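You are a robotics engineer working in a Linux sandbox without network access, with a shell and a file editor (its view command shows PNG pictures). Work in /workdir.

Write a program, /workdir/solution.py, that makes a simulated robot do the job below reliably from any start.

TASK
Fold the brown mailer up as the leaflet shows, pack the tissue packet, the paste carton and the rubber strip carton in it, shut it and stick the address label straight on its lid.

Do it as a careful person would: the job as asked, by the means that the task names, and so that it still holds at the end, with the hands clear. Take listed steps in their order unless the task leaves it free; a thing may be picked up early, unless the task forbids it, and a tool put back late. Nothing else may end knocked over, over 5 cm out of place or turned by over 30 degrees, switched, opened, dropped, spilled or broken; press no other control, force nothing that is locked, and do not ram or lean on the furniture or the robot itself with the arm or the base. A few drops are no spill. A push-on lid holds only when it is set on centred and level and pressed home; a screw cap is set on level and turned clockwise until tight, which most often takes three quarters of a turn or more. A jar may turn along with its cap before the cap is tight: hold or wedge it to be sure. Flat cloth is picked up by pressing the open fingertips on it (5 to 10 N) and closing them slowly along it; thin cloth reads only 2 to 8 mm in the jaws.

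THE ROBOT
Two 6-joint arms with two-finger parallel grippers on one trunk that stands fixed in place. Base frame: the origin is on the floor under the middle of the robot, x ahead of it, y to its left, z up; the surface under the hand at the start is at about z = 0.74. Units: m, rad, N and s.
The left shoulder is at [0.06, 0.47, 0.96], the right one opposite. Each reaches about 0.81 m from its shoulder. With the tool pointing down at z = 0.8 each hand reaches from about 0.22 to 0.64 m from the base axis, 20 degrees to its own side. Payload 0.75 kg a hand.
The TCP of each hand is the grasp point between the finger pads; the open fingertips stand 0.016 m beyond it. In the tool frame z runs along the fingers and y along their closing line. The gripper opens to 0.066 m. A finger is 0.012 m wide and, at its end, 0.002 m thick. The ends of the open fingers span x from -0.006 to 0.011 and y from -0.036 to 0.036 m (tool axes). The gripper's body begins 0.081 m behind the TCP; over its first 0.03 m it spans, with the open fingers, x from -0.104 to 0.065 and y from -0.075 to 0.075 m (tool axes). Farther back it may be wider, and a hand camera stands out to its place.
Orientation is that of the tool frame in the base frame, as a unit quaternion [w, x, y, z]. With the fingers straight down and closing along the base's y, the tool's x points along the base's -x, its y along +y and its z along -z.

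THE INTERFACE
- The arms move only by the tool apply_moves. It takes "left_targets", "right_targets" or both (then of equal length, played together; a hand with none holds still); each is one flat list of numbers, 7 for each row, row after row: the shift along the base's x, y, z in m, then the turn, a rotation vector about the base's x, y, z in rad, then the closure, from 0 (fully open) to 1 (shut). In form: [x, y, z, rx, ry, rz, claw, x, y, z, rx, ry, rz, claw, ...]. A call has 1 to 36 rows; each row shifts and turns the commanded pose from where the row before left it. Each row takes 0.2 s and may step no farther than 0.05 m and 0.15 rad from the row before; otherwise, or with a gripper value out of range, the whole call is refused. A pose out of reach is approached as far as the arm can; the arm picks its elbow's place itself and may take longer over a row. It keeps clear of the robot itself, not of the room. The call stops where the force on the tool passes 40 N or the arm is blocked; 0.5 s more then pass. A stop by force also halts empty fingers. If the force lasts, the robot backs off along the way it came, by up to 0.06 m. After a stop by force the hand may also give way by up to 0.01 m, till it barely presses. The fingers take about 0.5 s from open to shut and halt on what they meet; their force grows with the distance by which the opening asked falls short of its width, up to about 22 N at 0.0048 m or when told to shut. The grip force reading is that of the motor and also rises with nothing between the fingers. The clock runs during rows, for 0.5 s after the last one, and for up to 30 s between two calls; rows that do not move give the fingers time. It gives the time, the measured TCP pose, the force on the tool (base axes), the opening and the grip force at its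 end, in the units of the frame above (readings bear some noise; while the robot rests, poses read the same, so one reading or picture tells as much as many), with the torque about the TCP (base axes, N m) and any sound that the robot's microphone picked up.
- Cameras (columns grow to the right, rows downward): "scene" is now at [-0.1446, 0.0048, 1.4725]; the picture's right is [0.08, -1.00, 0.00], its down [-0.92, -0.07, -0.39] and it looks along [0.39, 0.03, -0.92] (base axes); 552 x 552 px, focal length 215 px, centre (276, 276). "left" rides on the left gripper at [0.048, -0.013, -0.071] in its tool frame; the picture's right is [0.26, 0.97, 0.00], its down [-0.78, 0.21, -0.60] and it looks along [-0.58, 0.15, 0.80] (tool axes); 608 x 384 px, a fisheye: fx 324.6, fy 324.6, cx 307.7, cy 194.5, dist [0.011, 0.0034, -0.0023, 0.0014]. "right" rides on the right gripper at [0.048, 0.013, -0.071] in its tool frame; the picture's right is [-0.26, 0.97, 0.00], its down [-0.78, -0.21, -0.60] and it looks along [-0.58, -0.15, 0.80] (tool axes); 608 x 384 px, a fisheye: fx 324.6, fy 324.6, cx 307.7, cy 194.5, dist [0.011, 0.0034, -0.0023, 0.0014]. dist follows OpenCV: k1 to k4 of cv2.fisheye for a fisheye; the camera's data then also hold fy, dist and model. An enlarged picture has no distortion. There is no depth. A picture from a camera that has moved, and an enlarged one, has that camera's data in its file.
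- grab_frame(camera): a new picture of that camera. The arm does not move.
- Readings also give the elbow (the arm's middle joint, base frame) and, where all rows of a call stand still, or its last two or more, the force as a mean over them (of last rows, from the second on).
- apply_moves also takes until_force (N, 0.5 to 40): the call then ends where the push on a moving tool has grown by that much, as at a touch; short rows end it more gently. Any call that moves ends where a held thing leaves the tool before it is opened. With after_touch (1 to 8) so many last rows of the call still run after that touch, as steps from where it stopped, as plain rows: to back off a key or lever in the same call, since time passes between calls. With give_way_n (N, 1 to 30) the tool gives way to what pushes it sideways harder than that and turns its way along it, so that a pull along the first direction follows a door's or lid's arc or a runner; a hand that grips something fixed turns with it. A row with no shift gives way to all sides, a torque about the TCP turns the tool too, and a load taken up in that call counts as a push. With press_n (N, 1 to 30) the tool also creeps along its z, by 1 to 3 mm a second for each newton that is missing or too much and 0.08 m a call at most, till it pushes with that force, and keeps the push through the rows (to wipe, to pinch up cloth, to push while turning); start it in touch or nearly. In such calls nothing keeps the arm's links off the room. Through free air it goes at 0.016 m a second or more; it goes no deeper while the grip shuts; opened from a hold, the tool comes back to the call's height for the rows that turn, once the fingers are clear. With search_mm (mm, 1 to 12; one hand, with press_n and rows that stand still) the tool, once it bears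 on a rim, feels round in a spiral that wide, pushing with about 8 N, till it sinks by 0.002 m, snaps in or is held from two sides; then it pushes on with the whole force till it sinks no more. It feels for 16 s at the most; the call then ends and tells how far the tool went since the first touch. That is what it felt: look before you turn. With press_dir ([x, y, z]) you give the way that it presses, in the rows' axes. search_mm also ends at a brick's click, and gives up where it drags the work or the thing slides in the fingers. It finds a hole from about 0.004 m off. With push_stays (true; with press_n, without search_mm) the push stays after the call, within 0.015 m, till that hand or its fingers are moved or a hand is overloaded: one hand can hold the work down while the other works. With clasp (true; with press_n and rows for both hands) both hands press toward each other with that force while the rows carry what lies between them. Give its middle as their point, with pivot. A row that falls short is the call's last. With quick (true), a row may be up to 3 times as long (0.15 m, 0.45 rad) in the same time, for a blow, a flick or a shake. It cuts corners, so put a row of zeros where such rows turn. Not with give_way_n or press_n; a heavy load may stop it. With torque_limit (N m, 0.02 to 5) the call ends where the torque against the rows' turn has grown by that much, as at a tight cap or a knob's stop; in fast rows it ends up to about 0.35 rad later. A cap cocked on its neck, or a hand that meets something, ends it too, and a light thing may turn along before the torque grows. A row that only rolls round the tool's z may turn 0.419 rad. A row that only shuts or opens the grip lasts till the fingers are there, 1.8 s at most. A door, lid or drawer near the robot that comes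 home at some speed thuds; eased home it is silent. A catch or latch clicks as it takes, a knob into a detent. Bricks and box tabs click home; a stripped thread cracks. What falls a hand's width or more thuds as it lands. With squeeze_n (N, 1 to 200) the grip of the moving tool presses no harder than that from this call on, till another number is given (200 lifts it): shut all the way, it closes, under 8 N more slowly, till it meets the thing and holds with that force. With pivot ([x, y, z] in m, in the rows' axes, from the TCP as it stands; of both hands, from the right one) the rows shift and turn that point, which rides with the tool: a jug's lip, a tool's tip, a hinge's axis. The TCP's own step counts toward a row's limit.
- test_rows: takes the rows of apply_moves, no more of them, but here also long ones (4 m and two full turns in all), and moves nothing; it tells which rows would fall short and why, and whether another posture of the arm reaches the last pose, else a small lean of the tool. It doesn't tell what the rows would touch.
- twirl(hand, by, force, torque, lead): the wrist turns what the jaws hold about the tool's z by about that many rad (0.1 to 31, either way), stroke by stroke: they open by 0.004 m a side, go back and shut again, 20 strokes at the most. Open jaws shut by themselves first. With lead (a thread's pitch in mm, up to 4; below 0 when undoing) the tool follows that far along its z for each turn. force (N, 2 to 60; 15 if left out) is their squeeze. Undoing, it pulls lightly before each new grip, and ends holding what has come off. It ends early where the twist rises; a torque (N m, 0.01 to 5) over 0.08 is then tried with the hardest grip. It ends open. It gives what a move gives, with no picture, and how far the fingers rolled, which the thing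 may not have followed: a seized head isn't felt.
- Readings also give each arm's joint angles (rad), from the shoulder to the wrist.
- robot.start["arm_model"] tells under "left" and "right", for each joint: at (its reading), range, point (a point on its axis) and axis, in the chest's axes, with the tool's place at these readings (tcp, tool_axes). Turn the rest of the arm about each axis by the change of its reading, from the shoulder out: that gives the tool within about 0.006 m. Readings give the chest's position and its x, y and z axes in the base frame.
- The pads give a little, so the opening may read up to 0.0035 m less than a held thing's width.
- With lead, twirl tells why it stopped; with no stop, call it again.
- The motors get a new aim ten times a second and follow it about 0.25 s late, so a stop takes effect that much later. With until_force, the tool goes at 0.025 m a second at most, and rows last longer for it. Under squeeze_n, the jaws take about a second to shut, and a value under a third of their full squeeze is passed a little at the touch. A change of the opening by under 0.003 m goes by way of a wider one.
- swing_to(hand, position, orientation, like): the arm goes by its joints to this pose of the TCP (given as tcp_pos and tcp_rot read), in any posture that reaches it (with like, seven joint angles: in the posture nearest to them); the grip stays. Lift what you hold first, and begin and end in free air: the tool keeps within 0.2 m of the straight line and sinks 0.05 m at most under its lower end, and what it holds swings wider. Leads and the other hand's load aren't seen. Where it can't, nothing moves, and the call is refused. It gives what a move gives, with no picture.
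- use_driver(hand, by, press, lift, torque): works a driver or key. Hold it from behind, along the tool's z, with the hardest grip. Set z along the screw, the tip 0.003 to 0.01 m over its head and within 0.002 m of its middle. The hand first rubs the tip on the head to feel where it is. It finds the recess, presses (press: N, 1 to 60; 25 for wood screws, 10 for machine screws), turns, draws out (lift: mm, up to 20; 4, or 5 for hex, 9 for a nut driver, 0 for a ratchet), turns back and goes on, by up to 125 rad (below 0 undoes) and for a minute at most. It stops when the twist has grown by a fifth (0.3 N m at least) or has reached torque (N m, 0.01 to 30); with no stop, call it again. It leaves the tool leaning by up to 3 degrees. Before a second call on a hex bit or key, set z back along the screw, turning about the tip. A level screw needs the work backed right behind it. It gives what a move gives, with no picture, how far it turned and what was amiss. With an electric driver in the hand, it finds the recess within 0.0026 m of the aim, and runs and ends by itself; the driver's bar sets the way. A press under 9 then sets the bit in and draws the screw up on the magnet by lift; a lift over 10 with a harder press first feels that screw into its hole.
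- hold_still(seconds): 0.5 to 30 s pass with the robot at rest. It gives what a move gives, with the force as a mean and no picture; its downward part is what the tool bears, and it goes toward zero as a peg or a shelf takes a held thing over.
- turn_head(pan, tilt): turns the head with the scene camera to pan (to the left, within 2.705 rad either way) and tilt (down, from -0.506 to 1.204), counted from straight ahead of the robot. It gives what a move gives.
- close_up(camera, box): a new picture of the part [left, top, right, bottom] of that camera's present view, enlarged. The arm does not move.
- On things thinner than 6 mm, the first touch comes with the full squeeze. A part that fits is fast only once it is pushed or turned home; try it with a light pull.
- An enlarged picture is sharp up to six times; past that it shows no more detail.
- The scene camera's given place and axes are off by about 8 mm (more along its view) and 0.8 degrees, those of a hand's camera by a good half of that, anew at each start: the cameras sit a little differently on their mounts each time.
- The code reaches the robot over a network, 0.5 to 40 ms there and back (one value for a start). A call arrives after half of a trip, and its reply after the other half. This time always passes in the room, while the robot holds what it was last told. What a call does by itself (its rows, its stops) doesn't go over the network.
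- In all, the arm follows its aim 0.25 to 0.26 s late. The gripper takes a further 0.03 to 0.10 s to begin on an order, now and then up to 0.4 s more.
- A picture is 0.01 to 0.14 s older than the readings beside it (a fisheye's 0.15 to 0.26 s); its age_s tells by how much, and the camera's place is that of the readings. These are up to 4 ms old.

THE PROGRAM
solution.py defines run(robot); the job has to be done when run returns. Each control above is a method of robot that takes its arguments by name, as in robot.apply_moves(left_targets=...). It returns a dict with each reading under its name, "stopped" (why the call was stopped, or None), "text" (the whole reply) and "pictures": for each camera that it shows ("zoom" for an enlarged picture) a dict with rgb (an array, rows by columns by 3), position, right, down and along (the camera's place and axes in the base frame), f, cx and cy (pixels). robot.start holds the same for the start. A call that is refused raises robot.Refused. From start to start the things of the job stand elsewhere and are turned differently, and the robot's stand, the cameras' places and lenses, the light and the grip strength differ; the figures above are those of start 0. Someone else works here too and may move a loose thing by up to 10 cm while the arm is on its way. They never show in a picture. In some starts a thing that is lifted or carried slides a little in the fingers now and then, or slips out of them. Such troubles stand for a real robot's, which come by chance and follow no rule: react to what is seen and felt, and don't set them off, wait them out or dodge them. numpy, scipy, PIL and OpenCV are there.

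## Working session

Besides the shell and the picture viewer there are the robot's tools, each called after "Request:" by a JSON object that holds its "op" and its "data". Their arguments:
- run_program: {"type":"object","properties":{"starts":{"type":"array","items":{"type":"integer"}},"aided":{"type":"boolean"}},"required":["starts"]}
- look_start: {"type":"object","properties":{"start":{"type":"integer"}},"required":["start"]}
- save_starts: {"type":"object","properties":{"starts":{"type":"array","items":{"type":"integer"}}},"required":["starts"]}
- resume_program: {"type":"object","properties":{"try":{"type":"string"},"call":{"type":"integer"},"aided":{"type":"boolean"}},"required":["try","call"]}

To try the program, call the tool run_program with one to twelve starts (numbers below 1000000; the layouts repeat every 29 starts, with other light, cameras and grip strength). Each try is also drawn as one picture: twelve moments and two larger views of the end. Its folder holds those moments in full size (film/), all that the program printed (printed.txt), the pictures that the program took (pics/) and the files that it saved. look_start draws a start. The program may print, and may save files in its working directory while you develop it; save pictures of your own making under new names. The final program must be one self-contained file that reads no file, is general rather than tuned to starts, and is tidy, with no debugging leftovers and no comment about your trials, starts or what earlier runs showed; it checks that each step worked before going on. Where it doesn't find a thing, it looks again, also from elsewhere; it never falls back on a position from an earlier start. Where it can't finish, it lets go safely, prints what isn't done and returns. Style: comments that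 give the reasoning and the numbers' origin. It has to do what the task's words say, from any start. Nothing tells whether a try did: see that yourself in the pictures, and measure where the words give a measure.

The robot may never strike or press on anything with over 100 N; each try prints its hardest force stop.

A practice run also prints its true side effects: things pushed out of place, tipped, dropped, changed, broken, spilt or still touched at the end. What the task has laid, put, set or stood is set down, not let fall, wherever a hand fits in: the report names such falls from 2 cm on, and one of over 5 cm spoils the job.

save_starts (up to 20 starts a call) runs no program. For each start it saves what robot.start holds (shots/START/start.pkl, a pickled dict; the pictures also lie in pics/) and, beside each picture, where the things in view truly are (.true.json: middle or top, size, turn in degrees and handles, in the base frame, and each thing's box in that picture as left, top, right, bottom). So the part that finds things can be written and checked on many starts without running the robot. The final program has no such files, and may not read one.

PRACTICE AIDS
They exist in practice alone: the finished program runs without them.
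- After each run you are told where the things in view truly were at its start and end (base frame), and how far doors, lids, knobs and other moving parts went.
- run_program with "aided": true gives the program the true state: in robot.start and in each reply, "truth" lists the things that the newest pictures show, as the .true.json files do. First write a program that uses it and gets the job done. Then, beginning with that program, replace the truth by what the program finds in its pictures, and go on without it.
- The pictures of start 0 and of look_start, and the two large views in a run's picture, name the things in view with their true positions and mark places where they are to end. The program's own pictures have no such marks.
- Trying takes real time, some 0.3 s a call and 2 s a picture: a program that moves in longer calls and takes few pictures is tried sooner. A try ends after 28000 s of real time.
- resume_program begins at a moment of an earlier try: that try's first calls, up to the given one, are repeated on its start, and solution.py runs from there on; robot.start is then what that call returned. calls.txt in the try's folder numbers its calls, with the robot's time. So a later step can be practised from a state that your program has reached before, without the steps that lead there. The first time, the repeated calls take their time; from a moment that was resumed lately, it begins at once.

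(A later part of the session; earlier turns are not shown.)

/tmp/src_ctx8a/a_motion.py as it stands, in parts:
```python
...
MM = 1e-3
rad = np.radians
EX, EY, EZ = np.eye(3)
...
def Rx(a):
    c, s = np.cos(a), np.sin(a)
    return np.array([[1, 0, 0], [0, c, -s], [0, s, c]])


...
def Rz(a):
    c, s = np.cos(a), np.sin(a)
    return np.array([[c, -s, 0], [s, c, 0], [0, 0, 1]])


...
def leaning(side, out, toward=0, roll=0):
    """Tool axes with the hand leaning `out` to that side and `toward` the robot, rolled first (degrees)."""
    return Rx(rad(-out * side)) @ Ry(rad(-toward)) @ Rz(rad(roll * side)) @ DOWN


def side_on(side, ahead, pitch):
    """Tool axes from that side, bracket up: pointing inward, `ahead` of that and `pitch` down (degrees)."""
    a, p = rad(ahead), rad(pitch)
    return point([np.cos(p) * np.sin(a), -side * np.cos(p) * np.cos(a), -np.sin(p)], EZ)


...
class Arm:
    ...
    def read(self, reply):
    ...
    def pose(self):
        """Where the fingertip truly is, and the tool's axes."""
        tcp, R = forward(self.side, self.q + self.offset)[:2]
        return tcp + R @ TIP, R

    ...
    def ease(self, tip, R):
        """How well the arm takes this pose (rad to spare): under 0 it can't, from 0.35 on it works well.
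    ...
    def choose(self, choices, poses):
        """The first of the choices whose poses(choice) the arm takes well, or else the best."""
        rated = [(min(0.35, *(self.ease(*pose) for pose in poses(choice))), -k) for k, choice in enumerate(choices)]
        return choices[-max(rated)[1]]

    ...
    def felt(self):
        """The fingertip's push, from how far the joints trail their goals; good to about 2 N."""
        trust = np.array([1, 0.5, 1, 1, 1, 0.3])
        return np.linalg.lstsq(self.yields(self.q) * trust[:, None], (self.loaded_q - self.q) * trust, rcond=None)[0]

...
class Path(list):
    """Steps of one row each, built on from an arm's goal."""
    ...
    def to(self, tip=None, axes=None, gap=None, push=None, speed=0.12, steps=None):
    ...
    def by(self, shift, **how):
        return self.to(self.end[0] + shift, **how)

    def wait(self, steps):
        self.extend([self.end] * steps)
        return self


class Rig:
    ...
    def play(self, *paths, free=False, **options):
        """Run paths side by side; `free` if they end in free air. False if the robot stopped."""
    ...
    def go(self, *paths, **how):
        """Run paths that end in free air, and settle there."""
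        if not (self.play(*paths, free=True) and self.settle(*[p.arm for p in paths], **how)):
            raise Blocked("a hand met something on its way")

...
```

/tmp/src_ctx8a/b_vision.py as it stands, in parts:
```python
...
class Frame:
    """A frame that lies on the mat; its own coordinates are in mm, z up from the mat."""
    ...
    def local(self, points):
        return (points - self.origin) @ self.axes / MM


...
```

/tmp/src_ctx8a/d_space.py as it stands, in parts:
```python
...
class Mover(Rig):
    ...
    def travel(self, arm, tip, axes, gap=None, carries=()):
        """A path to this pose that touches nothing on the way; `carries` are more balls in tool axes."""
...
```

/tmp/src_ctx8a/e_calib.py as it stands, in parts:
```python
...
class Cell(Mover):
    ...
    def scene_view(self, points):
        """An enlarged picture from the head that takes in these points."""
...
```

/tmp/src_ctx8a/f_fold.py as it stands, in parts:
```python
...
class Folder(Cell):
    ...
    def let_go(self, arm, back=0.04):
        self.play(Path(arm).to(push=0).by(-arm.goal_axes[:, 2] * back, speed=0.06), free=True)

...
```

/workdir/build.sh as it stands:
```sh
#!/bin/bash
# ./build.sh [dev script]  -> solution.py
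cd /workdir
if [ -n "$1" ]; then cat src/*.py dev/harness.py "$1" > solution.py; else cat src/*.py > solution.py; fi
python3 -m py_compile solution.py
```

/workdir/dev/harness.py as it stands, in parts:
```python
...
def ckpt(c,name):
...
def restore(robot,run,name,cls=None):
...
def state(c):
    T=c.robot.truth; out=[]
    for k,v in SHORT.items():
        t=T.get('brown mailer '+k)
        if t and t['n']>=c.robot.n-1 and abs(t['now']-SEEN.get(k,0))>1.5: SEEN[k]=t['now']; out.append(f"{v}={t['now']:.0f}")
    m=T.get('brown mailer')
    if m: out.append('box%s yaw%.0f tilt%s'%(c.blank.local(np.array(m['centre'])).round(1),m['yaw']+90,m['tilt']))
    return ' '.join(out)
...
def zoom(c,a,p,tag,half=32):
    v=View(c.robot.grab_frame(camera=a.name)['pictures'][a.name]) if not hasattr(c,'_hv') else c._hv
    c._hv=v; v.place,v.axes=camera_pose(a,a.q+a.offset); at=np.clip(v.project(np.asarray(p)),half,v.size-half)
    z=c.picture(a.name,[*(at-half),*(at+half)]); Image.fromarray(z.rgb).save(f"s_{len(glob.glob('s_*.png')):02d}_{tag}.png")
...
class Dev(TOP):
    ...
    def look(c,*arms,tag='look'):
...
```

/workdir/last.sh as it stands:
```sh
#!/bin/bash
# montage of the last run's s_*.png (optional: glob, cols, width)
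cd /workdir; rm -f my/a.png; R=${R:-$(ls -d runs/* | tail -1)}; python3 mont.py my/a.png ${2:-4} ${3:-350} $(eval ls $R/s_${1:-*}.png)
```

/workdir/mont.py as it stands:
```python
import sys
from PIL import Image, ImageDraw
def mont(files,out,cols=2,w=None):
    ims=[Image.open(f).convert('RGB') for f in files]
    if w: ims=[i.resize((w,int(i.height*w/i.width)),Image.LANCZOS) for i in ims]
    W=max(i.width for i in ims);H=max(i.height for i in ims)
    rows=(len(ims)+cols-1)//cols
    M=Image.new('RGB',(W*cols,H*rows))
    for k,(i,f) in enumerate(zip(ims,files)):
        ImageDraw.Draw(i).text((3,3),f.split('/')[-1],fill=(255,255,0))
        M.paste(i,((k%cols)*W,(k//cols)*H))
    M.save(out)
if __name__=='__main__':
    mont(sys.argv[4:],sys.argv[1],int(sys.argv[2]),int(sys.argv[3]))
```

Request:
{"op": "resume_program", "data": {"try": "072_start14", "call": 319, "aided": true}}

```text
start 14: the program ran to its end; ended at 978 s after 8 calls; force stops 0; side effects: none; picture: runs/073_start14/film.png
truly, at the start (base frame, m): brown mailer middle [0.391, -0.117, 0.75], turned -90.0 degrees; tissue packet middle [0.559, 0.278, 0.757], turned 71.0 degrees; brown mailer inside top [0.395, -0.117, 0.752], turned -90.0 degrees; paste carton middle [0.428, 0.303, 0.758], turned -174.0 degrees; rubber strip carton middle [0.442, 0.24, 0.757], turned 36.0 degrees; address label middle [0.461, -0.437, 0.824], turned -90.0 degrees; brown mailer front wall middle [0.314, -0.116, 0.75], turned to 0.0 degrees (shut 90.0, open 0.0); brown mailer right front ear middle [0.315, -0.227, 0.75], turned to -0.0 degrees (shut 90.0, open 0.0); brown mailer right outer wall middle [0.39, -0.239, 0.75], turned to 0.0 degrees (shut 90.0, open 0.0); brown mailer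 left front ear middle [0.316, -0.006, 0.75], turned to -0.0 degrees (shut 90.0, open 0.0); brown mailer left inner wall middle [0.392, 0.069, 0.75], turned to -0.0 degrees (shut 90.0, open 0.0); brown mailer back wall middle [0.467, -0.117, 0.75], turned to -0.0 degrees (shut 90.0, open 0.0); packing board middle [0.463, -0.117, 0.744], turned -90.0 degrees; brown mailer right wall top middle [0.39, -0.272, 0.75], turned to -0.0 degrees (shut 90.0, open 0.0); brown mailer left wall top middle [0.392, 0.038, 0.75], turned to -0.0 degrees (shut 90.0, open 0.0); brown mailer left outer wall middle [0.391, 0.006, 0.75], turned to 0.0 degrees (shut 90.0, open 0.0)
truly, at the end (base frame, m): brown mailer middle [0.367, 0.017, 0.75], turned -92.0 degrees; tissue packet middle [0.394, 0.023, 0.76], turned -95.0 degrees; brown mailer inside top [0.371, 0.017, 0.752], turned -92.0 degrees; paste carton middle [0.366, 0.042, 0.761], turned 86.0 degrees; address label middle [0.461, -0.437, 0.824], turned -90.0 degrees; label feeder middle [0.522, -0.437, 0.786], turned -90.0 degrees; bare wing panel middle [0.439, -0.745, 0.753], turned 90.0 degrees; packing board middle [0.463, -0.117, 0.744], turned -90.0 degrees; ring weight middle [0.57, -0.76, 0.75], turned -90.0 degrees; brown mailer right wall top middle [0.364, -0.073, 0.808], turned to 92.6 degrees (shut 90.0, open 0.0); brown mailer right back ear middle [0.391, -0.074, 0.777], turned to 89.4 degrees (shut 90.0, open 0.0); brown mailer right outer wall middle [0.364, -0.076, 0.78], turned to 89.5 degrees (shut 90.0, open 0.0); brown mailer left wall top middle [0.37, 0.107, 0.809], turned to 83.7 degrees (shut 90.0, open 0.0); brown mailer right inner wall middle [0.365, -0.069, 0.78], turned to 86.7 degrees (shut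 90.0, open 0.0); ring weight middle [0.635, -0.76, 0.75], turned -90.0 degrees; brown mailer right lid wing middle [0.366, -0.063, 0.785], turned to 95.1 degrees (shut 90.0, open 0.0)
truly, parts that move: brown mailer front wall turns from 90 (shut) to 0 (open) degrees: 0 at the start, 0 to 88.7 on the way, 85.8 at the end; brown mailer right front ear turns from 90 (shut) to 0 (open) degrees: -0 at the start, -0 to -0 on the way, -0 at the end; brown mailer right outer wall turns from 90 (shut) to 0 (open) degrees: 0 at the start, 0 to 89.5 on the way, 89.5 at the end; brown mailer left front ear turns from 90 (shut) to 0 (open) degrees: -0 at the start, -0 to -0 on the way, -0 at the end; brown mailer left inner wall turns from 90 (shut) to 0 (open) degrees: -0 at the start, -0 to 95.5 on the way, 95.5 at the end; brown mailer back wall turns from 90 (shut) to 0 (open) degrees: -0 at the start, -0 to 91.3 on the way, 91.3 at the end; brown mailer right wall top turns from 90 (shut) to 0 (open) degrees: -0 at the start, -0 to 93.3 on the way, 92.6 at the end; brown mailer left wall top turns from 90 (shut) to 0 (open) degrees: -0 at the start, -0 to 83.8 on the way, 83.7 at the end
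```

```bash
cd /workdir && ./last.sh '*' 2 640
```

```text
(no output)
```

View /workdir/my/a.png

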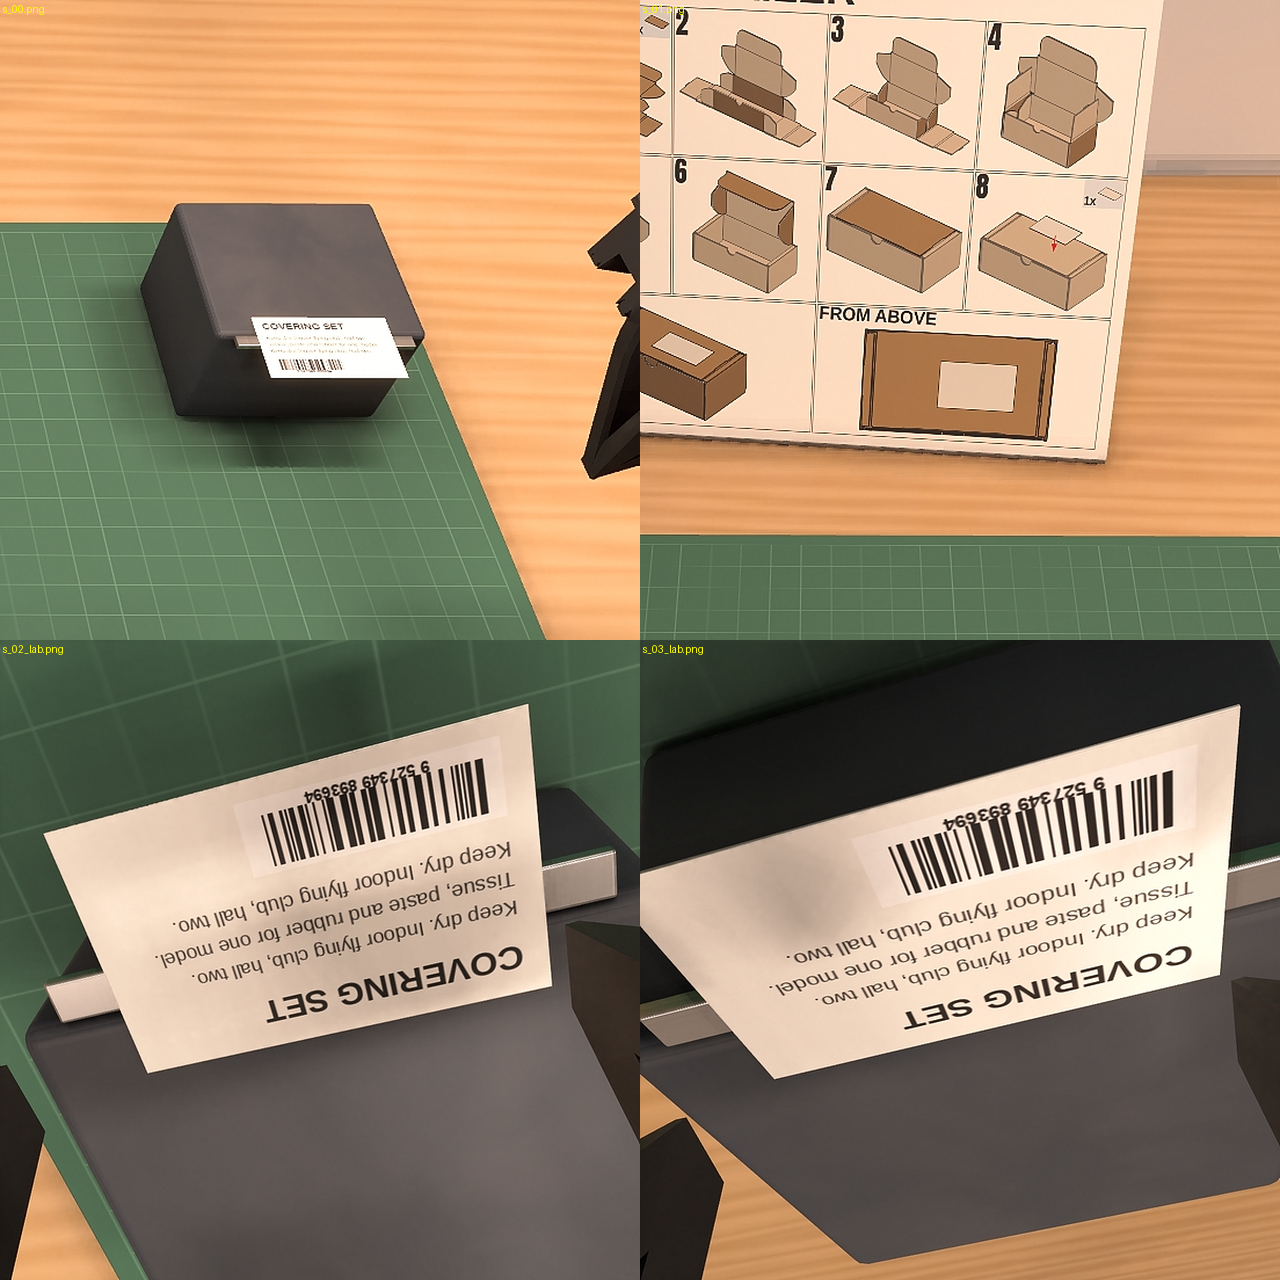

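```bash
cd /workdir && cat > dev/e1.py <<'EOF'
def lab(c,tag,pic=True):
    h=c.right; p=h.pose()[0]+[0,0.03,0]
    if pic: v=c.scene_view([p+[0.05,0.05,0],p-[0.05,0.05,0]]); Image.fromarray(v.rgb).save(f"s_{len(glob.glob('s_*.png')):02d}_{tag}.png")
    t=c.robot.truth['address label']; f=c.robot.truth['label feeder']
    print(tag,(np.array(t['centre'])+[*c.truth_off,0]-h.pose()[0])/MM,{k:v for k,v in t.items() if k not in('name','centre','n')},'feeder',f['centre'][:2],'F',h.felt(),'w%.1f'%(h.width/MM))
def run(robot):
    c=restore(robot,'072_start14','shut',Dev); c.talk=0; h=c.right
    t=c.robot.truth['address label']; L=Frame(*(np.array(t['centre'][:2])+c.truth_off),rad(t['yaw']+90))
    tip=L(-13,-29,75)
    for r in(90,-90): print(r,h.ease(tip,side_on(-1,0,12)@Rz(rad(r))),h.ease(c.box(-13,-49,65),side_on(-1,0,22)@Rz(rad(r))),(side_on(-1,0,12)@Rz(rad(r)))[:,0])
    ax=h.choose([L.axes@side_on(-1,0,12)@Rz(rad(r)) for r in(90,-90)],lambda R:[(tip,R)])
    c.go(c.travel(h,tip-ax[:,2]*0.035,ax,0.02)); c.go(Path(h).to(tip,speed=0.04)); zoom(c,h,tip,'at',70)
    c.play(Path(h).to(gap=0.003,steps=5).to(gap=0).wait(3)); lab(c,'grip'); ckpt(c,'grip')
    c.play(Path(h).by([-0.003,0,0.010],speed=0.015)); lab(c,'up10')
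    c.play(Path(h).by([-0.004,0,0.012],speed=0.015)); lab(c,'up22')
    c.play(Path(h).by([-0.02,0,0.02],speed=0.02)); lab(c,'up42'); zoom(c,h,h.pose()[0]+[0,0.02,0],'held',110); ckpt(c,'held')
EOF
./build.sh dev/e1.py
```

```text
(no output)
```

Request:
{"op": "resume_program", "data": {"try": "072_start14", "call": 319, "aided": true}}

```text
start 14: the program ran to its end; ended at 1004 s after 19 calls; force stops 0; side effects: parcel label is still touched; picture: runs/074_start14/film.png
truly, at the start (base frame, m): brown mailer middle [0.391, -0.117, 0.75], turned -90.0 degrees; tissue packet middle [0.559, 0.278, 0.757], turned 71.0 degrees; brown mailer inside top [0.395, -0.117, 0.752], turned -90.0 degrees; paste carton middle [0.428, 0.303, 0.758], turned -174.0 degrees; rubber strip carton middle [0.442, 0.24, 0.757], turned 36.0 degrees; address label middle [0.461, -0.437, 0.824], turned -90.0 degrees; brown mailer front wall middle [0.314, -0.116, 0.75], turned to 0.0 degrees (shut 90.0, open 0.0); brown mailer right front ear middle [0.315, -0.227, 0.75], turned to -0.0 degrees (shut 90.0, open 0.0); brown mailer right outer wall middle [0.39, -0.239, 0.75], turned to 0.0 degrees (shut 90.0, open 0.0); brown mailer left front ear middle [0.316, -0.006, 0.75], turned to -0.0 degrees (shut 90.0, open 0.0); brown mailer left inner wall middle [0.392, 0.069, 0.75], turned to -0.0 degrees (shut 90.0, open 0.0); brown mailer back wall middle [0.467, -0.117, 0.75], turned to -0.0 degrees (shut 90.0, open 0.0); packing board middle [0.463, -0.117, 0.744], turned -90.0 degrees; brown mailer right wall top middle [0.39, -0.272, 0.75], turned to -0.0 degrees (shut 90.0, open 0.0); brown mailer left wall top middle [0.392, 0.038, 0.75], turned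 to -0.0 degrees (shut 90.0, open 0.0); brown mailer left outer wall middle [0.391, 0.006, 0.75], turned to 0.0 degrees (shut 90.0, open 0.0)
truly, at the end (base frame, m): brown mailer middle [0.367, 0.017, 0.75], turned -92.0 degrees; address label middle [0.436, -0.437, 0.857], turned -92.0 degrees; label feeder middle [0.489, -0.457, 0.786], turned -94.0 degrees; bare wing panel middle [0.439, -0.745, 0.753], turned 90.0 degrees; ring weight middle [0.57, -0.76, 0.75], turned -90.0 degrees; bare tail panel middle [0.44, -0.82, 0.753], turned -90.0 degrees; ring weight middle [0.635, -0.76, 0.75], turned -90.0 degrees; brown mailer left wall top middle [0.369, 0.107, 0.809], turned to 83.7 degrees (shut 90.0, open 0.0); packing board middle [0.463, -0.117, 0.744], turned -90.0 degrees; ring weight middle [0.57, -0.825, 0.75], turned -90.0 degrees; brown mailer left front ear middle [0.34, 0.108, 0.779], turned to 89.4 degrees (shut 90.0, open 0.0); brown mailer left outer wall middle [0.37, 0.111, 0.78], turned to 89.5 degrees (shut 90.0, open 0.0); brown mailer left inner wall middle [0.369, 0.103, 0.781], turned to 95.5 degrees (shut 90.0, open 0.0); brown mailer right wall top middle [0.364, -0.073, 0.808], turned to 92.5 degrees (shut 90.0, open 0.0); ring weight middle [0.635, -0.825, 0.75], turned -90.0 degrees; brown mailer right outer wall middle [0.364, -0.076, 0.78], turned to 89.5 degrees (shut 90.0, open 0.0)
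truly, parts that move: brown mailer front wall turns from 90 (shut) to 0 (open) degrees: 0 at the start, 0 to 0 on the way, 0 at the end; brown mailer right front ear turns from 90 (shut) to 0 (open) degrees: -0 at the start, -0 to 89.4 on the way, 89.4 at the end; brown mailer right outer wall turns from 90 (shut) to 0 (open) degrees: 0 at the start, 0 to 89.5 on the way, 89.5 at the end; brown mailer left front ear turns from 90 (shut) to 0 (open) degrees: -0 at the start, -0 to 89.4 on the way, 89.4 at the end; brown mailer left inner wall turns from 90 (shut) to 0 (open) degrees: -0 at the start, -0 to 95.5 on the way, 95.5 at the end; brown mailer back wall turns from 90 (shut) to 0 (open) degrees: -0 at the start, -0 to -0 on the way, -0 at the end; brown mailer right wall top turns from 90 (shut) to 0 (open) degrees: -0 at the start, -0 to 92.6 on the way, 92.5 at the end; brown mailer left wall top turns from 90 (shut) to 0 (open) degrees: -0 at the start, -0 to 83.7 on the way, 83.7 at the end
90 0.5523285572168152 0.7384398908132174 [-1. -0. -0.]
-90 0.5644384081544999 0.7473198192991455 [ 1. -0. -0.]
grip [14.3 31.   2.6] {'size': [0.076, 0.045, 0.0], 'yaw': -91.0, 'tilt': 1, 'foot_top_z': [0.823, 0.827]} feeder [0.522, -0.436] F [ 1.8 -0.   2.3] w5.5
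CKPT grip call 330 t=994.9
up10 [14.9 31.2  2. ] {'size': [0.076, 0.045, 0.0], 'yaw': -92.0, 'tilt': 2, 'foot_top_z': [0.825, 0.829]} feeder [0.52, -0.436] F [-3.1 -1.3  4.2] w4.6
     r [  89.8 -475.1   84.7] F[-3.5 -4.   6.8] lfe=89 lo=90 lt=84 li=96 ro=90 rt=92 box[-32.3 133.9   1. ] yaw-2 tilt0
up22 [15.9 31.  -1.7] {'size': [0.076, 0.045, 0.0], 'yaw': -92.0, 'tilt': 8, 'foot_top_z': [0.826, 0.837]} feeder [0.516, -0.437] F [-3.5 -4.   6.8] w2.9
up42 [16.9 29.9 -6.7] {'size': [0.076, 0.045, 0.0], 'yaw': -91.0, 'tilt': 21, 'foot_top_z': [0.838, 0.863]} feeder [0.489, -0.456] F [1.1 2.  4.1] w0.2
CKPT held call 338 t=1003.6
```

```bash
cd /workdir && ./last.sh '*' 3 420
```

```text
(no output)
```

View /workdir/my/a.png

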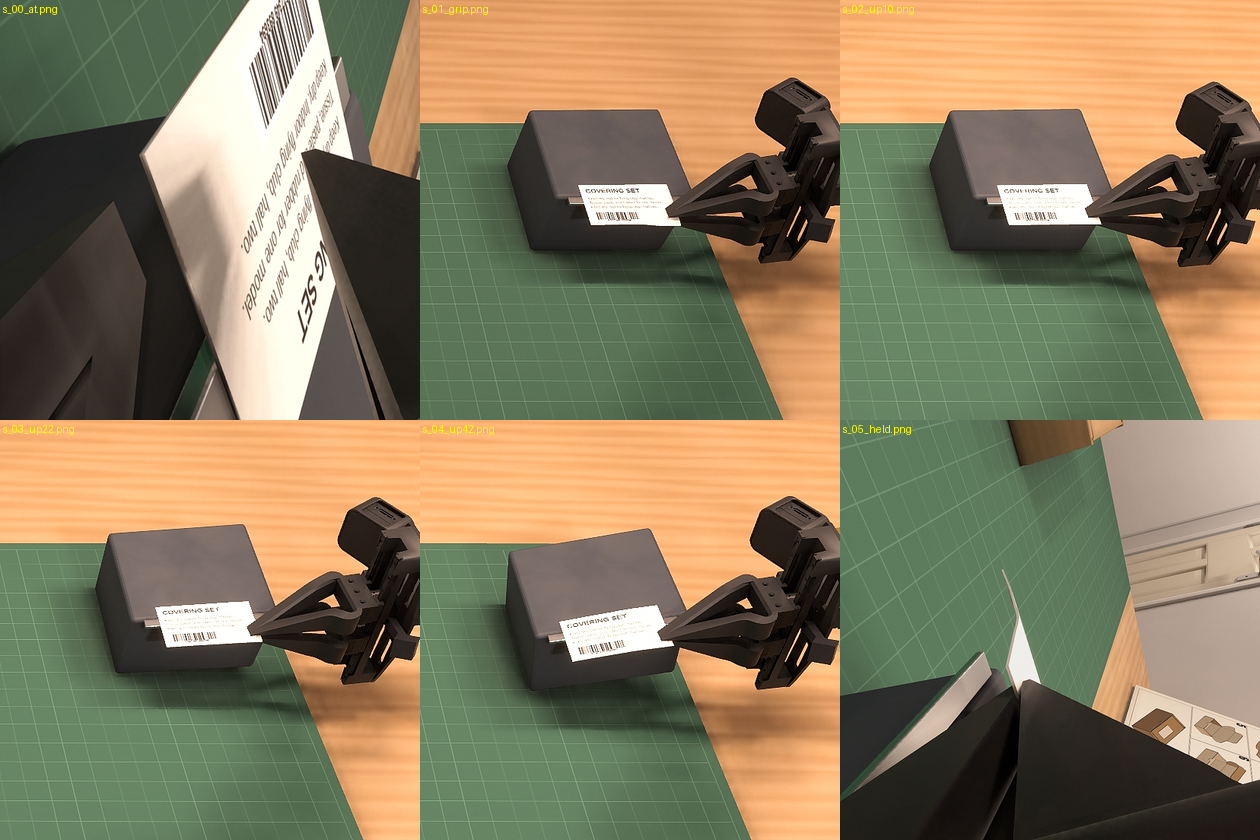

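```bash
cd /workdir && python3 - <<'EOF'
s=open('dev/e1.py').read()
s=s[:s.index("    tip=L(-13")]+'''    tip=L(-16,-30,75)
    ax=L.axes@Rx(rad(-10))@side_on(-1,16,0)@Rz(rad(90))
    print(h.ease(tip,ax),h.ease(c.box(-16,-50,65),Rx(rad(-12))@ax))
    c.go(c.travel(h,tip-ax[:,2]*0.035,ax,0.02)); c.go(Path(h).to(tip,speed=0.04))
    c.play(Path(h).to(gap=0.003,steps=5).to(gap=0).wait(3)); lab(c,'grip'); ckpt(c,'grip')
    c.play(Path(h).by([0,0.001,0.008],speed=0.015)); lab(c,'up8')
    c.play(Path(h).by([0,0.002,0.008],speed=0.015)); lab(c,'up16')
    c.play(Path(h).by([0,0.003,0.010],speed=0.015)); lab(c,'up26')
    c.play(Path(h).by([0,0.005,0.02],speed=0.02)); lab(c,'up46'); zoom(c,h,h.pose()[0]+[0,0.02,0],'held',110); ckpt(c,'held')
'''
open('dev/e1.py','w').write(s)
EOF
./build.sh dev/e1.py
```

```text
(no output)
```

Request:
{"op": "resume_program", "data": {"try": "072_start14", "call": 319, "aided": true}}

```text
start 14: the program ran to its end; ended at 998 s after 19 calls; force stops 0; side effects: parcel label is still touched; picture: runs/075_start14/film.png
truly, at the start (base frame, m): brown mailer middle [0.391, -0.117, 0.75], turned -90.0 degrees; tissue packet middle [0.559, 0.278, 0.757], turned 71.0 degrees; brown mailer inside top [0.395, -0.117, 0.752], turned -90.0 degrees; paste carton middle [0.428, 0.303, 0.758], turned -174.0 degrees; rubber strip carton middle [0.442, 0.24, 0.757], turned 36.0 degrees; address label middle [0.461, -0.437, 0.824], turned -90.0 degrees; brown mailer front wall middle [0.314, -0.116, 0.75], turned to 0.0 degrees (shut 90.0, open 0.0); brown mailer right front ear middle [0.315, -0.227, 0.75], turned to -0.0 degrees (shut 90.0, open 0.0); brown mailer right outer wall middle [0.39, -0.239, 0.75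], turned to 0.0 degrees (shut 90.0, open 0.0); brown mailer left front ear middle [0.316, -0.006, 0.75], turned to -0.0 degrees (shut 90.0, open 0.0); brown mailer left inner wall middle [0.392, 0.069, 0.75], turned to -0.0 degrees (shut 90.0, open 0.0); brown mailer back wall middle [0.467, -0.117, 0.75], turned to -0.0 degrees (shut 90.0, open 0.0); packing board middle [0.463, -0.117, 0.744], turned -90.0 degrees; brown mailer right wall top middle [0.39, -0.272, 0.75], turned to -0.0 degrees (shut 90.0, open 0.0); brown mailer left wall top middle [0.392, 0.038, 0.75], turned to -0.0 degrees (shut 90.0, open 0.0); brown mailer left outer wall middle [0.391, 0.006, 0.75], turned to 0.0 degrees (shut 90.0, open 0.0)
truly, at the end (base frame, m): brown mailer middle [0.367, 0.017, 0.75], turned -92.0 degrees; address label middle [0.461, -0.428, 0.864], turned -90.0 degrees; label feeder middle [0.522, -0.437, 0.786], turned -90.0 degrees; bare wing panel middle [0.439, -0.745, 0.753], turned 90.0 degrees; ring weight middle [0.57, -0.76, 0.75], turned -90.0 degrees; ring weight middle [0.635, -0.76, 0.75], turned -90.0 degrees; bare tail panel middle [0.44, -0.82, 0.753], turned -90.0 degrees; packing board middle [0.463, -0.117, 0.744], turned -90.0 degrees; brown mailer left wall top middle [0.37, 0.107, 0.809], turned to 83.7 degrees (shut 90.0, open 0.0); brown mailer left front ear middle [0.341, 0.108, 0.779], turned to 89.4 degrees (shut 90.0, open 0.0); ring weight middle [0.57, -0.825, 0.75], turned -90.0 degrees; brown mailer left outer wall middle [0.37, 0.111, 0.78], turned to 89.5 degrees (shut 90.0, open 0.0); brown mailer left inner wall middle [0.369, 0.103, 0.781], turned to 95.5 degrees (shut 90.0, open 0.0); brown mailer right wall top middle [0.364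, -0.073, 0.808], turned to 92.5 degrees (shut 90.0, open 0.0); brown mailer right outer wall middle [0.364, -0.076, 0.78], turned to 89.5 degrees (shut 90.0, open 0.0); ring weight middle [0.635, -0.825, 0.75], turned -90.0 degrees
truly, parts that move: brown mailer front wall turns from 90 (shut) to 0 (open) degrees: 0 at the start, 0 to 0 on the way, 0 at the end; brown mailer right front ear turns from 90 (shut) to 0 (open) degrees: -0 at the start, -0 to 89.4 on the way, 89.4 at the end; brown mailer right outer wall turns from 90 (shut) to 0 (open) degrees: 0 at the start, 0 to 89.5 on the way, 89.5 at the end; brown mailer left front ear turns from 90 (shut) to 0 (open) degrees: -0 at the start, -0 to 89.4 on the way, 89.4 at the end; brown mailer left inner wall turns from 90 (shut) to 0 (open) degrees: -0 at the start, -0 to 95.5 on the way, 95.5 at the end; brown mailer back wall turns from 90 (shut) to 0 (open) degrees: -0 at the start, -0 to -0 on the way, -0 at the end; brown mailer right wall top turns from 90 (shut) to 0 (open) degrees: -0 at the start, -0 to 92.6 on the way, 92.5 at the end; brown mailer left wall top turns from 90 (shut) to 0 (open) degrees: -0 at the start, -0 to 83.7 on the way, 83.7 at the end
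0.6264810452410428 0.6235010426197669
grip [15.8 29.3  0.2] {'size': [0.076, 0.045, 0.0], 'yaw': -90.0, 'tilt': 0, 'foot_top_z': [0.824, 0.828]} feeder [0.522, -0.437] F [-0.3 -0.4 -3.4] w0.1
CKPT grip call 327 t=987.9
up8 [16.1 28.5 -3.1] {'size': [0.076, 0.045, 0.0], 'yaw': -91.0, 'tilt': 9, 'foot_top_z': [0.824, 0.836]} feeder [0.522, -0.437] F [-0.6  0.2 -1.3] w0.1
up16 [16.2 28.9 -6.3] {'size': [0.076, 0.045, 0.0], 'yaw': -90.0, 'tilt': 15, 'foot_top_z': [0.825, 0.843]} feeder [0.522, -0.437] F [ 0.2  0.9 -0.6] w0.1
up26 [16.6 29.2 -6.4] {'size': [0.076, 0.045, 0.0], 'yaw': -90.0, 'tilt': 16, 'foot_top_z': [0.834, 0.853]} feeder [0.522, -0.437] F [ 0.3  0.9 -0.5] w0.1
up46 [15.5 28.6 -6.8] {'size': [0.076, 0.045, 0.0], 'yaw': -90.0, 'tilt': 15, 'foot_top_z': [0.854, 0.874]} feeder [0.522, -0.437] F [ 0.5  1.2 -0.6] w0.1
CKPT held call 338 t=997.8
```

```bash
cd /workdir && ./last.sh '*' 3 380
```

```text
(no output)
```

View /workdir/my/a.png

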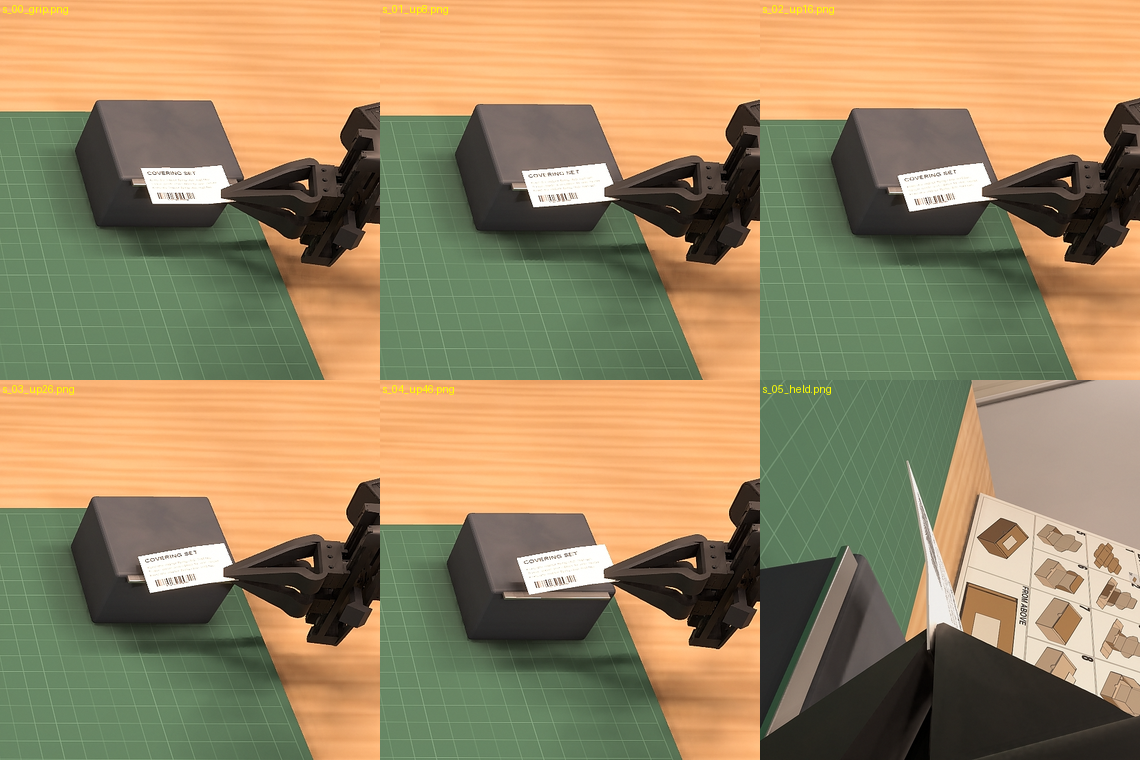

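```bash
cd /workdir
python3 - <<'EOF'
s=open('dev/e1.py').read()
s=s[:s.index("def run(robot)")]+'''def lb(c,tag):
    v=c.scene_view(c.box([[50,45,60],[-50,-85,60]])); Image.fromarray(v.rgb).save(f"s_{len(glob.glob('s_*.png')):02d}_{tag}.png")
    t=c.robot.truth['address label']; m=c.robot.truth['brown mailer']; F=Frame(*m['centre'][:2],rad(m['yaw']+90))
    print(tag,F.local(np.array(t['centre'])),t['yaw']-m['yaw'],{k:v for k,v in t.items() if k not in('name','centre','n','size','yaw')},state(c),'r',c.box.local(c.right.pose()[0]),c.right.felt(),'l',c.box.local(c.left.pose()[0]))
def run(robot):
    c=restore(robot,'075_start14','held',Dev); c.talk=0; h=c.right; B=c.box; l=c.left
    ax=B.axes@Rx(rad(-22))@side_on(-1,16,0)@Rz(rad(90))
    c.go(c.travel(h,B(-14.5,-43,100),ax,carries=[[0,0,0.04,0.025],[0,0,0.07,0.025]])); lb(c,'over')
    c.play(Path(h).to(B(-14.5,-43,89),speed=0.02).to(B(-14.5,-47,76),speed=0.015).to(B(-14.5,-49,66),speed=0.015)); lb(c,'laid')
    la=B.axes@leaning(1,30,0,0); print(l.ease(B(1.5,-20,60),la))
    for y in (8,-25):
        c.go(c.travel(l,B(1.5,y,72),la,0),within=0.002); c.play(Path(l).to(B(1.5,y,61),speed=0.02).to(push=-EZ*5).wait(3)); lb(c,'press')
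        if y>0: c.play(Path(l).to(push=0).by(EZ*0.012),free=True)
    ckpt(c,'pressed')
    c.play(Path(h).by(EZ*0.003,gap=0.008,steps=4).wait(2)); lb(c,'open')
    c.play(Path(h).by(B.axes@[0,-0.015,0.002],speed=0.015).by(B.axes@[0,-0.03,0.02])); lb(c,'out')
    c.play(Path(l).to(push=0).by(EZ*0.012),free=True)
    c.go(Path(l).to(B(1.5,-52,72)),within=0.002); c.play(Path(l).to(B(1.5,-52,61),speed=0.02).to(push=-EZ*5).wait(3)); c.let_go(l); c.look(); lb(c,'end')
'''
open('dev/e1.py','w').write(s)
EOF
./build.sh dev/e1.py
```

```text
(no output)
```

Request:
{"op": "resume_program", "data": {"try": "075_start14", "call": 338, "aided": true}}

```text
start 14: the program ran to its end; ended at 1053 s after 27 calls; force stops 0; side effects: none; picture: runs/076_start14/film.png
truly, at the start (base frame, m): brown mailer middle [0.391, -0.117, 0.75], turned -90.0 degrees; tissue packet middle [0.559, 0.278, 0.757], turned 71.0 degrees; brown mailer inside top [0.395, -0.117, 0.752], turned -90.0 degrees; paste carton middle [0.428, 0.303, 0.758], turned -174.0 degrees; rubber strip carton middle [0.442, 0.24, 0.757], turned 36.0 degrees; address label middle [0.461, -0.437, 0.824], turned -90.0 degrees; brown mailer front wall middle [0.314, -0.116, 0.75], turned to 0.0 degrees (shut 90.0, open 0.0); brown mailer right front ear middle [0.315, -0.227, 0.75], turned to -0.0 degrees (shut 90.0, open 0.0); brown mailer right outer wall middle [0.39, -0.239, 0.75], turned to 0.0 degrees (shut 90.0, open 0.0); brown mailer left front ear middle [0.316, -0.006, 0.75], turned to -0.0 degrees (shut 90.0, open 0.0); brown mailer left inner wall middle [0.392, 0.069, 0.75], turned to -0.0 degrees (shut 90.0, open 0.0); brown mailer back wall middle [0.467, -0.117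, 0.75], turned to -0.0 degrees (shut 90.0, open 0.0); packing board middle [0.463, -0.117, 0.744], turned -90.0 degrees; brown mailer right wall top middle [0.39, -0.272, 0.75], turned to -0.0 degrees (shut 90.0, open 0.0); brown mailer left wall top middle [0.392, 0.038, 0.75], turned to -0.0 degrees (shut 90.0, open 0.0); brown mailer left outer wall middle [0.391, 0.006, 0.75], turned to 0.0 degrees (shut 90.0, open 0.0)
truly, at the end (base frame, m): brown mailer middle [0.367, 0.017, 0.75], turned -92.0 degrees; address label middle [0.365, -0.006, 0.808], turned -91.0 degrees; label feeder middle [0.522, -0.437, 0.786], turned -90.0 degrees; brown mailer left wall top middle [0.37, 0.107, 0.809], turned to 83.7 degrees (shut 90.0, open 0.0); brown mailer left front ear middle [0.341, 0.108, 0.779], turned to 89.4 degrees (shut 90.0, open 0.0); brown mailer left outer wall middle [0.37, 0.111, 0.78], turned to 89.5 degrees (shut 90.0, open 0.0); brown mailer left inner wall middle [0.369, 0.104, 0.781], turned to 95.5 degrees (shut 90.0, open 0.0); brown mailer left lid wing middle [0.371, 0.098, 0.785], turned to 93.6 degrees (shut 90.0, open 0.0); bare wing panel middle [0.439, -0.745, 0.753], turned 90.0 degrees; brown mailer right wall top middle [0.365, -0.073, 0.808], turned to 92.4 degrees (shut 90.0, open 0.0); brown mailer right front ear middle [0.336, -0.072, 0.779], turned to 89.4 degrees (shut 90.0, open 0.0); brown mailer right outer wall middle [0.364, -0.076, 0.78], turned to 89.5 degrees (shut 90.0, open 0.0); brown mailer right inner wall middle [0.365, -0.069, 0.78], turned to 86.9 degrees (shut 90.0, open 0.0); brown mailer right lid wing middle [0.366, -0.063, 0.785], turned to 95.1 degrees (shut 90.0, open 0.0); packing board middle [0.463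, -0.117, 0.744], turned -90.0 degrees
truly, parts that move: brown mailer front wall turns from 90 (shut) to 0 (open) degrees: 0 at the start, 0 to 85.8 on the way, 85.7 at the end; brown mailer right front ear turns from 90 (shut) to 0 (open) degrees: -0 at the start, -0 to 89.4 on the way, 89.4 at the end; brown mailer right outer wall turns from 90 (shut) to 0 (open) degrees: 0 at the start, 0 to 89.5 on the way, 89.5 at the end; brown mailer left front ear turns from 90 (shut) to 0 (open) degrees: -0 at the start, -0 to 89.4 on the way, 89.4 at the end; brown mailer left inner wall turns from 90 (shut) to 0 (open) degrees: -0 at the start, -0 to 95.5 on the way, 95.5 at the end; brown mailer back wall turns from 90 (shut) to 0 (open) degrees: -0 at the start, -0 to 91.3 on the way, 91.3 at the end; brown mailer right wall top turns from 90 (shut) to 0 (open) degrees: -0 at the start, -0 to 92.6 on the way, 92.4 at the end; brown mailer left wall top turns from 90 (shut) to 0 (open) degrees: -0 at the start, -0 to 83.7 on the way, 83.7 at the end
    END CLEARANCE right -0.004
over [ -1.3 -19.1  89. ] 0.0 {'tilt': 27, 'foot_top_z': [0.822, 0.855]} F=86 B=91 Lid=92 Tk=88 lfe=89 rfe=89 lo=90 lt=84 li=96 ro=90 rt=92 ri=87 lw=94 rw=95 box[-32.3 133.9   1. ] yaw-2 tilt0 r [-15.  -42.8  99.6] [-1.2 -2.   0.9] l [-117.6  408.1  223.1]
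laid [ -1.2 -22.1  66. ] 0.0 {'tilt': 7, 'foot_top_z': [0.808, 0.822]} box[-32.3 133.9   1. ] yaw-2 tilt0 r [-15.2 -49.   66. ] [ 2.1  2.5 -0.2] l [-117.6  408.1  223.1]
0.7243361342340671
press [ -1.2 -22.1  66. ] 1.0 {'tilt': 11, 'foot_top_z': [0.806, 0.823]} box[-32.3 133.9   1. ] yaw-2 tilt0 r [-14.6 -49.1  65.6] [ 1.9  2.2 -0.4] l [-0.7  8.4 55.9]
press [ -1.2 -22.1  65. ] 1.0 {'tilt': 7, 'foot_top_z': [0.807, 0.822]} box[-32.3 133.9   1. ] yaw-2 tilt0 r [-14.4 -49.5  64.4] [ 1.8  2.2 -0.3] l [ -0.3 -23.8  56.9]
CKPT pressed call 353 t=1029.9
open [ -1.3 -21.1  66. ] 1.0 {'tilt': 3, 'foot_top_z': [0.806, 0.823]} box[-32.3 133.9   1. ] yaw-2 tilt0 r [-15.  -49.7  68.3] [ 3.2  4.5 -1.3] l [ -0.8 -23.9  56. ]
out [ -1.2 -23.1  61. ] 1.0 {'tilt': 3, 'foot_top_z': [0.806, 0.814]} box[-32.3 133.9   1. ] yaw-2 tilt0 r [-14.6 -94.1  89.3] [0.7 0.4 0.5] l [ -0.8 -23.9  55.9]
look rw=95 F=86 B=89 Lid=92 Tk=88 lfe=89 lbe=89 lo=90 lt=84 li=96 lw=94 rfe=89 rbe=89 ro=90 rt=92 ri=87 [-32.3 133.9   1. ] yaw-2 tilt0
end [ -1.2 -23.1  59. ] 1.0 {'tilt': 3, 'foot_top_z': [0.806, 0.809]} box[-32.3 133.9   1. ] yaw-2 tilt0 r [ -85.9 -455.1  222.2] [ 0.1  4.5 -3.2] l [-117.7  411.1  220.8]
```

```bash
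cd /workdir && ./last.sh '*' 4 340
```

```text
(no output)
```

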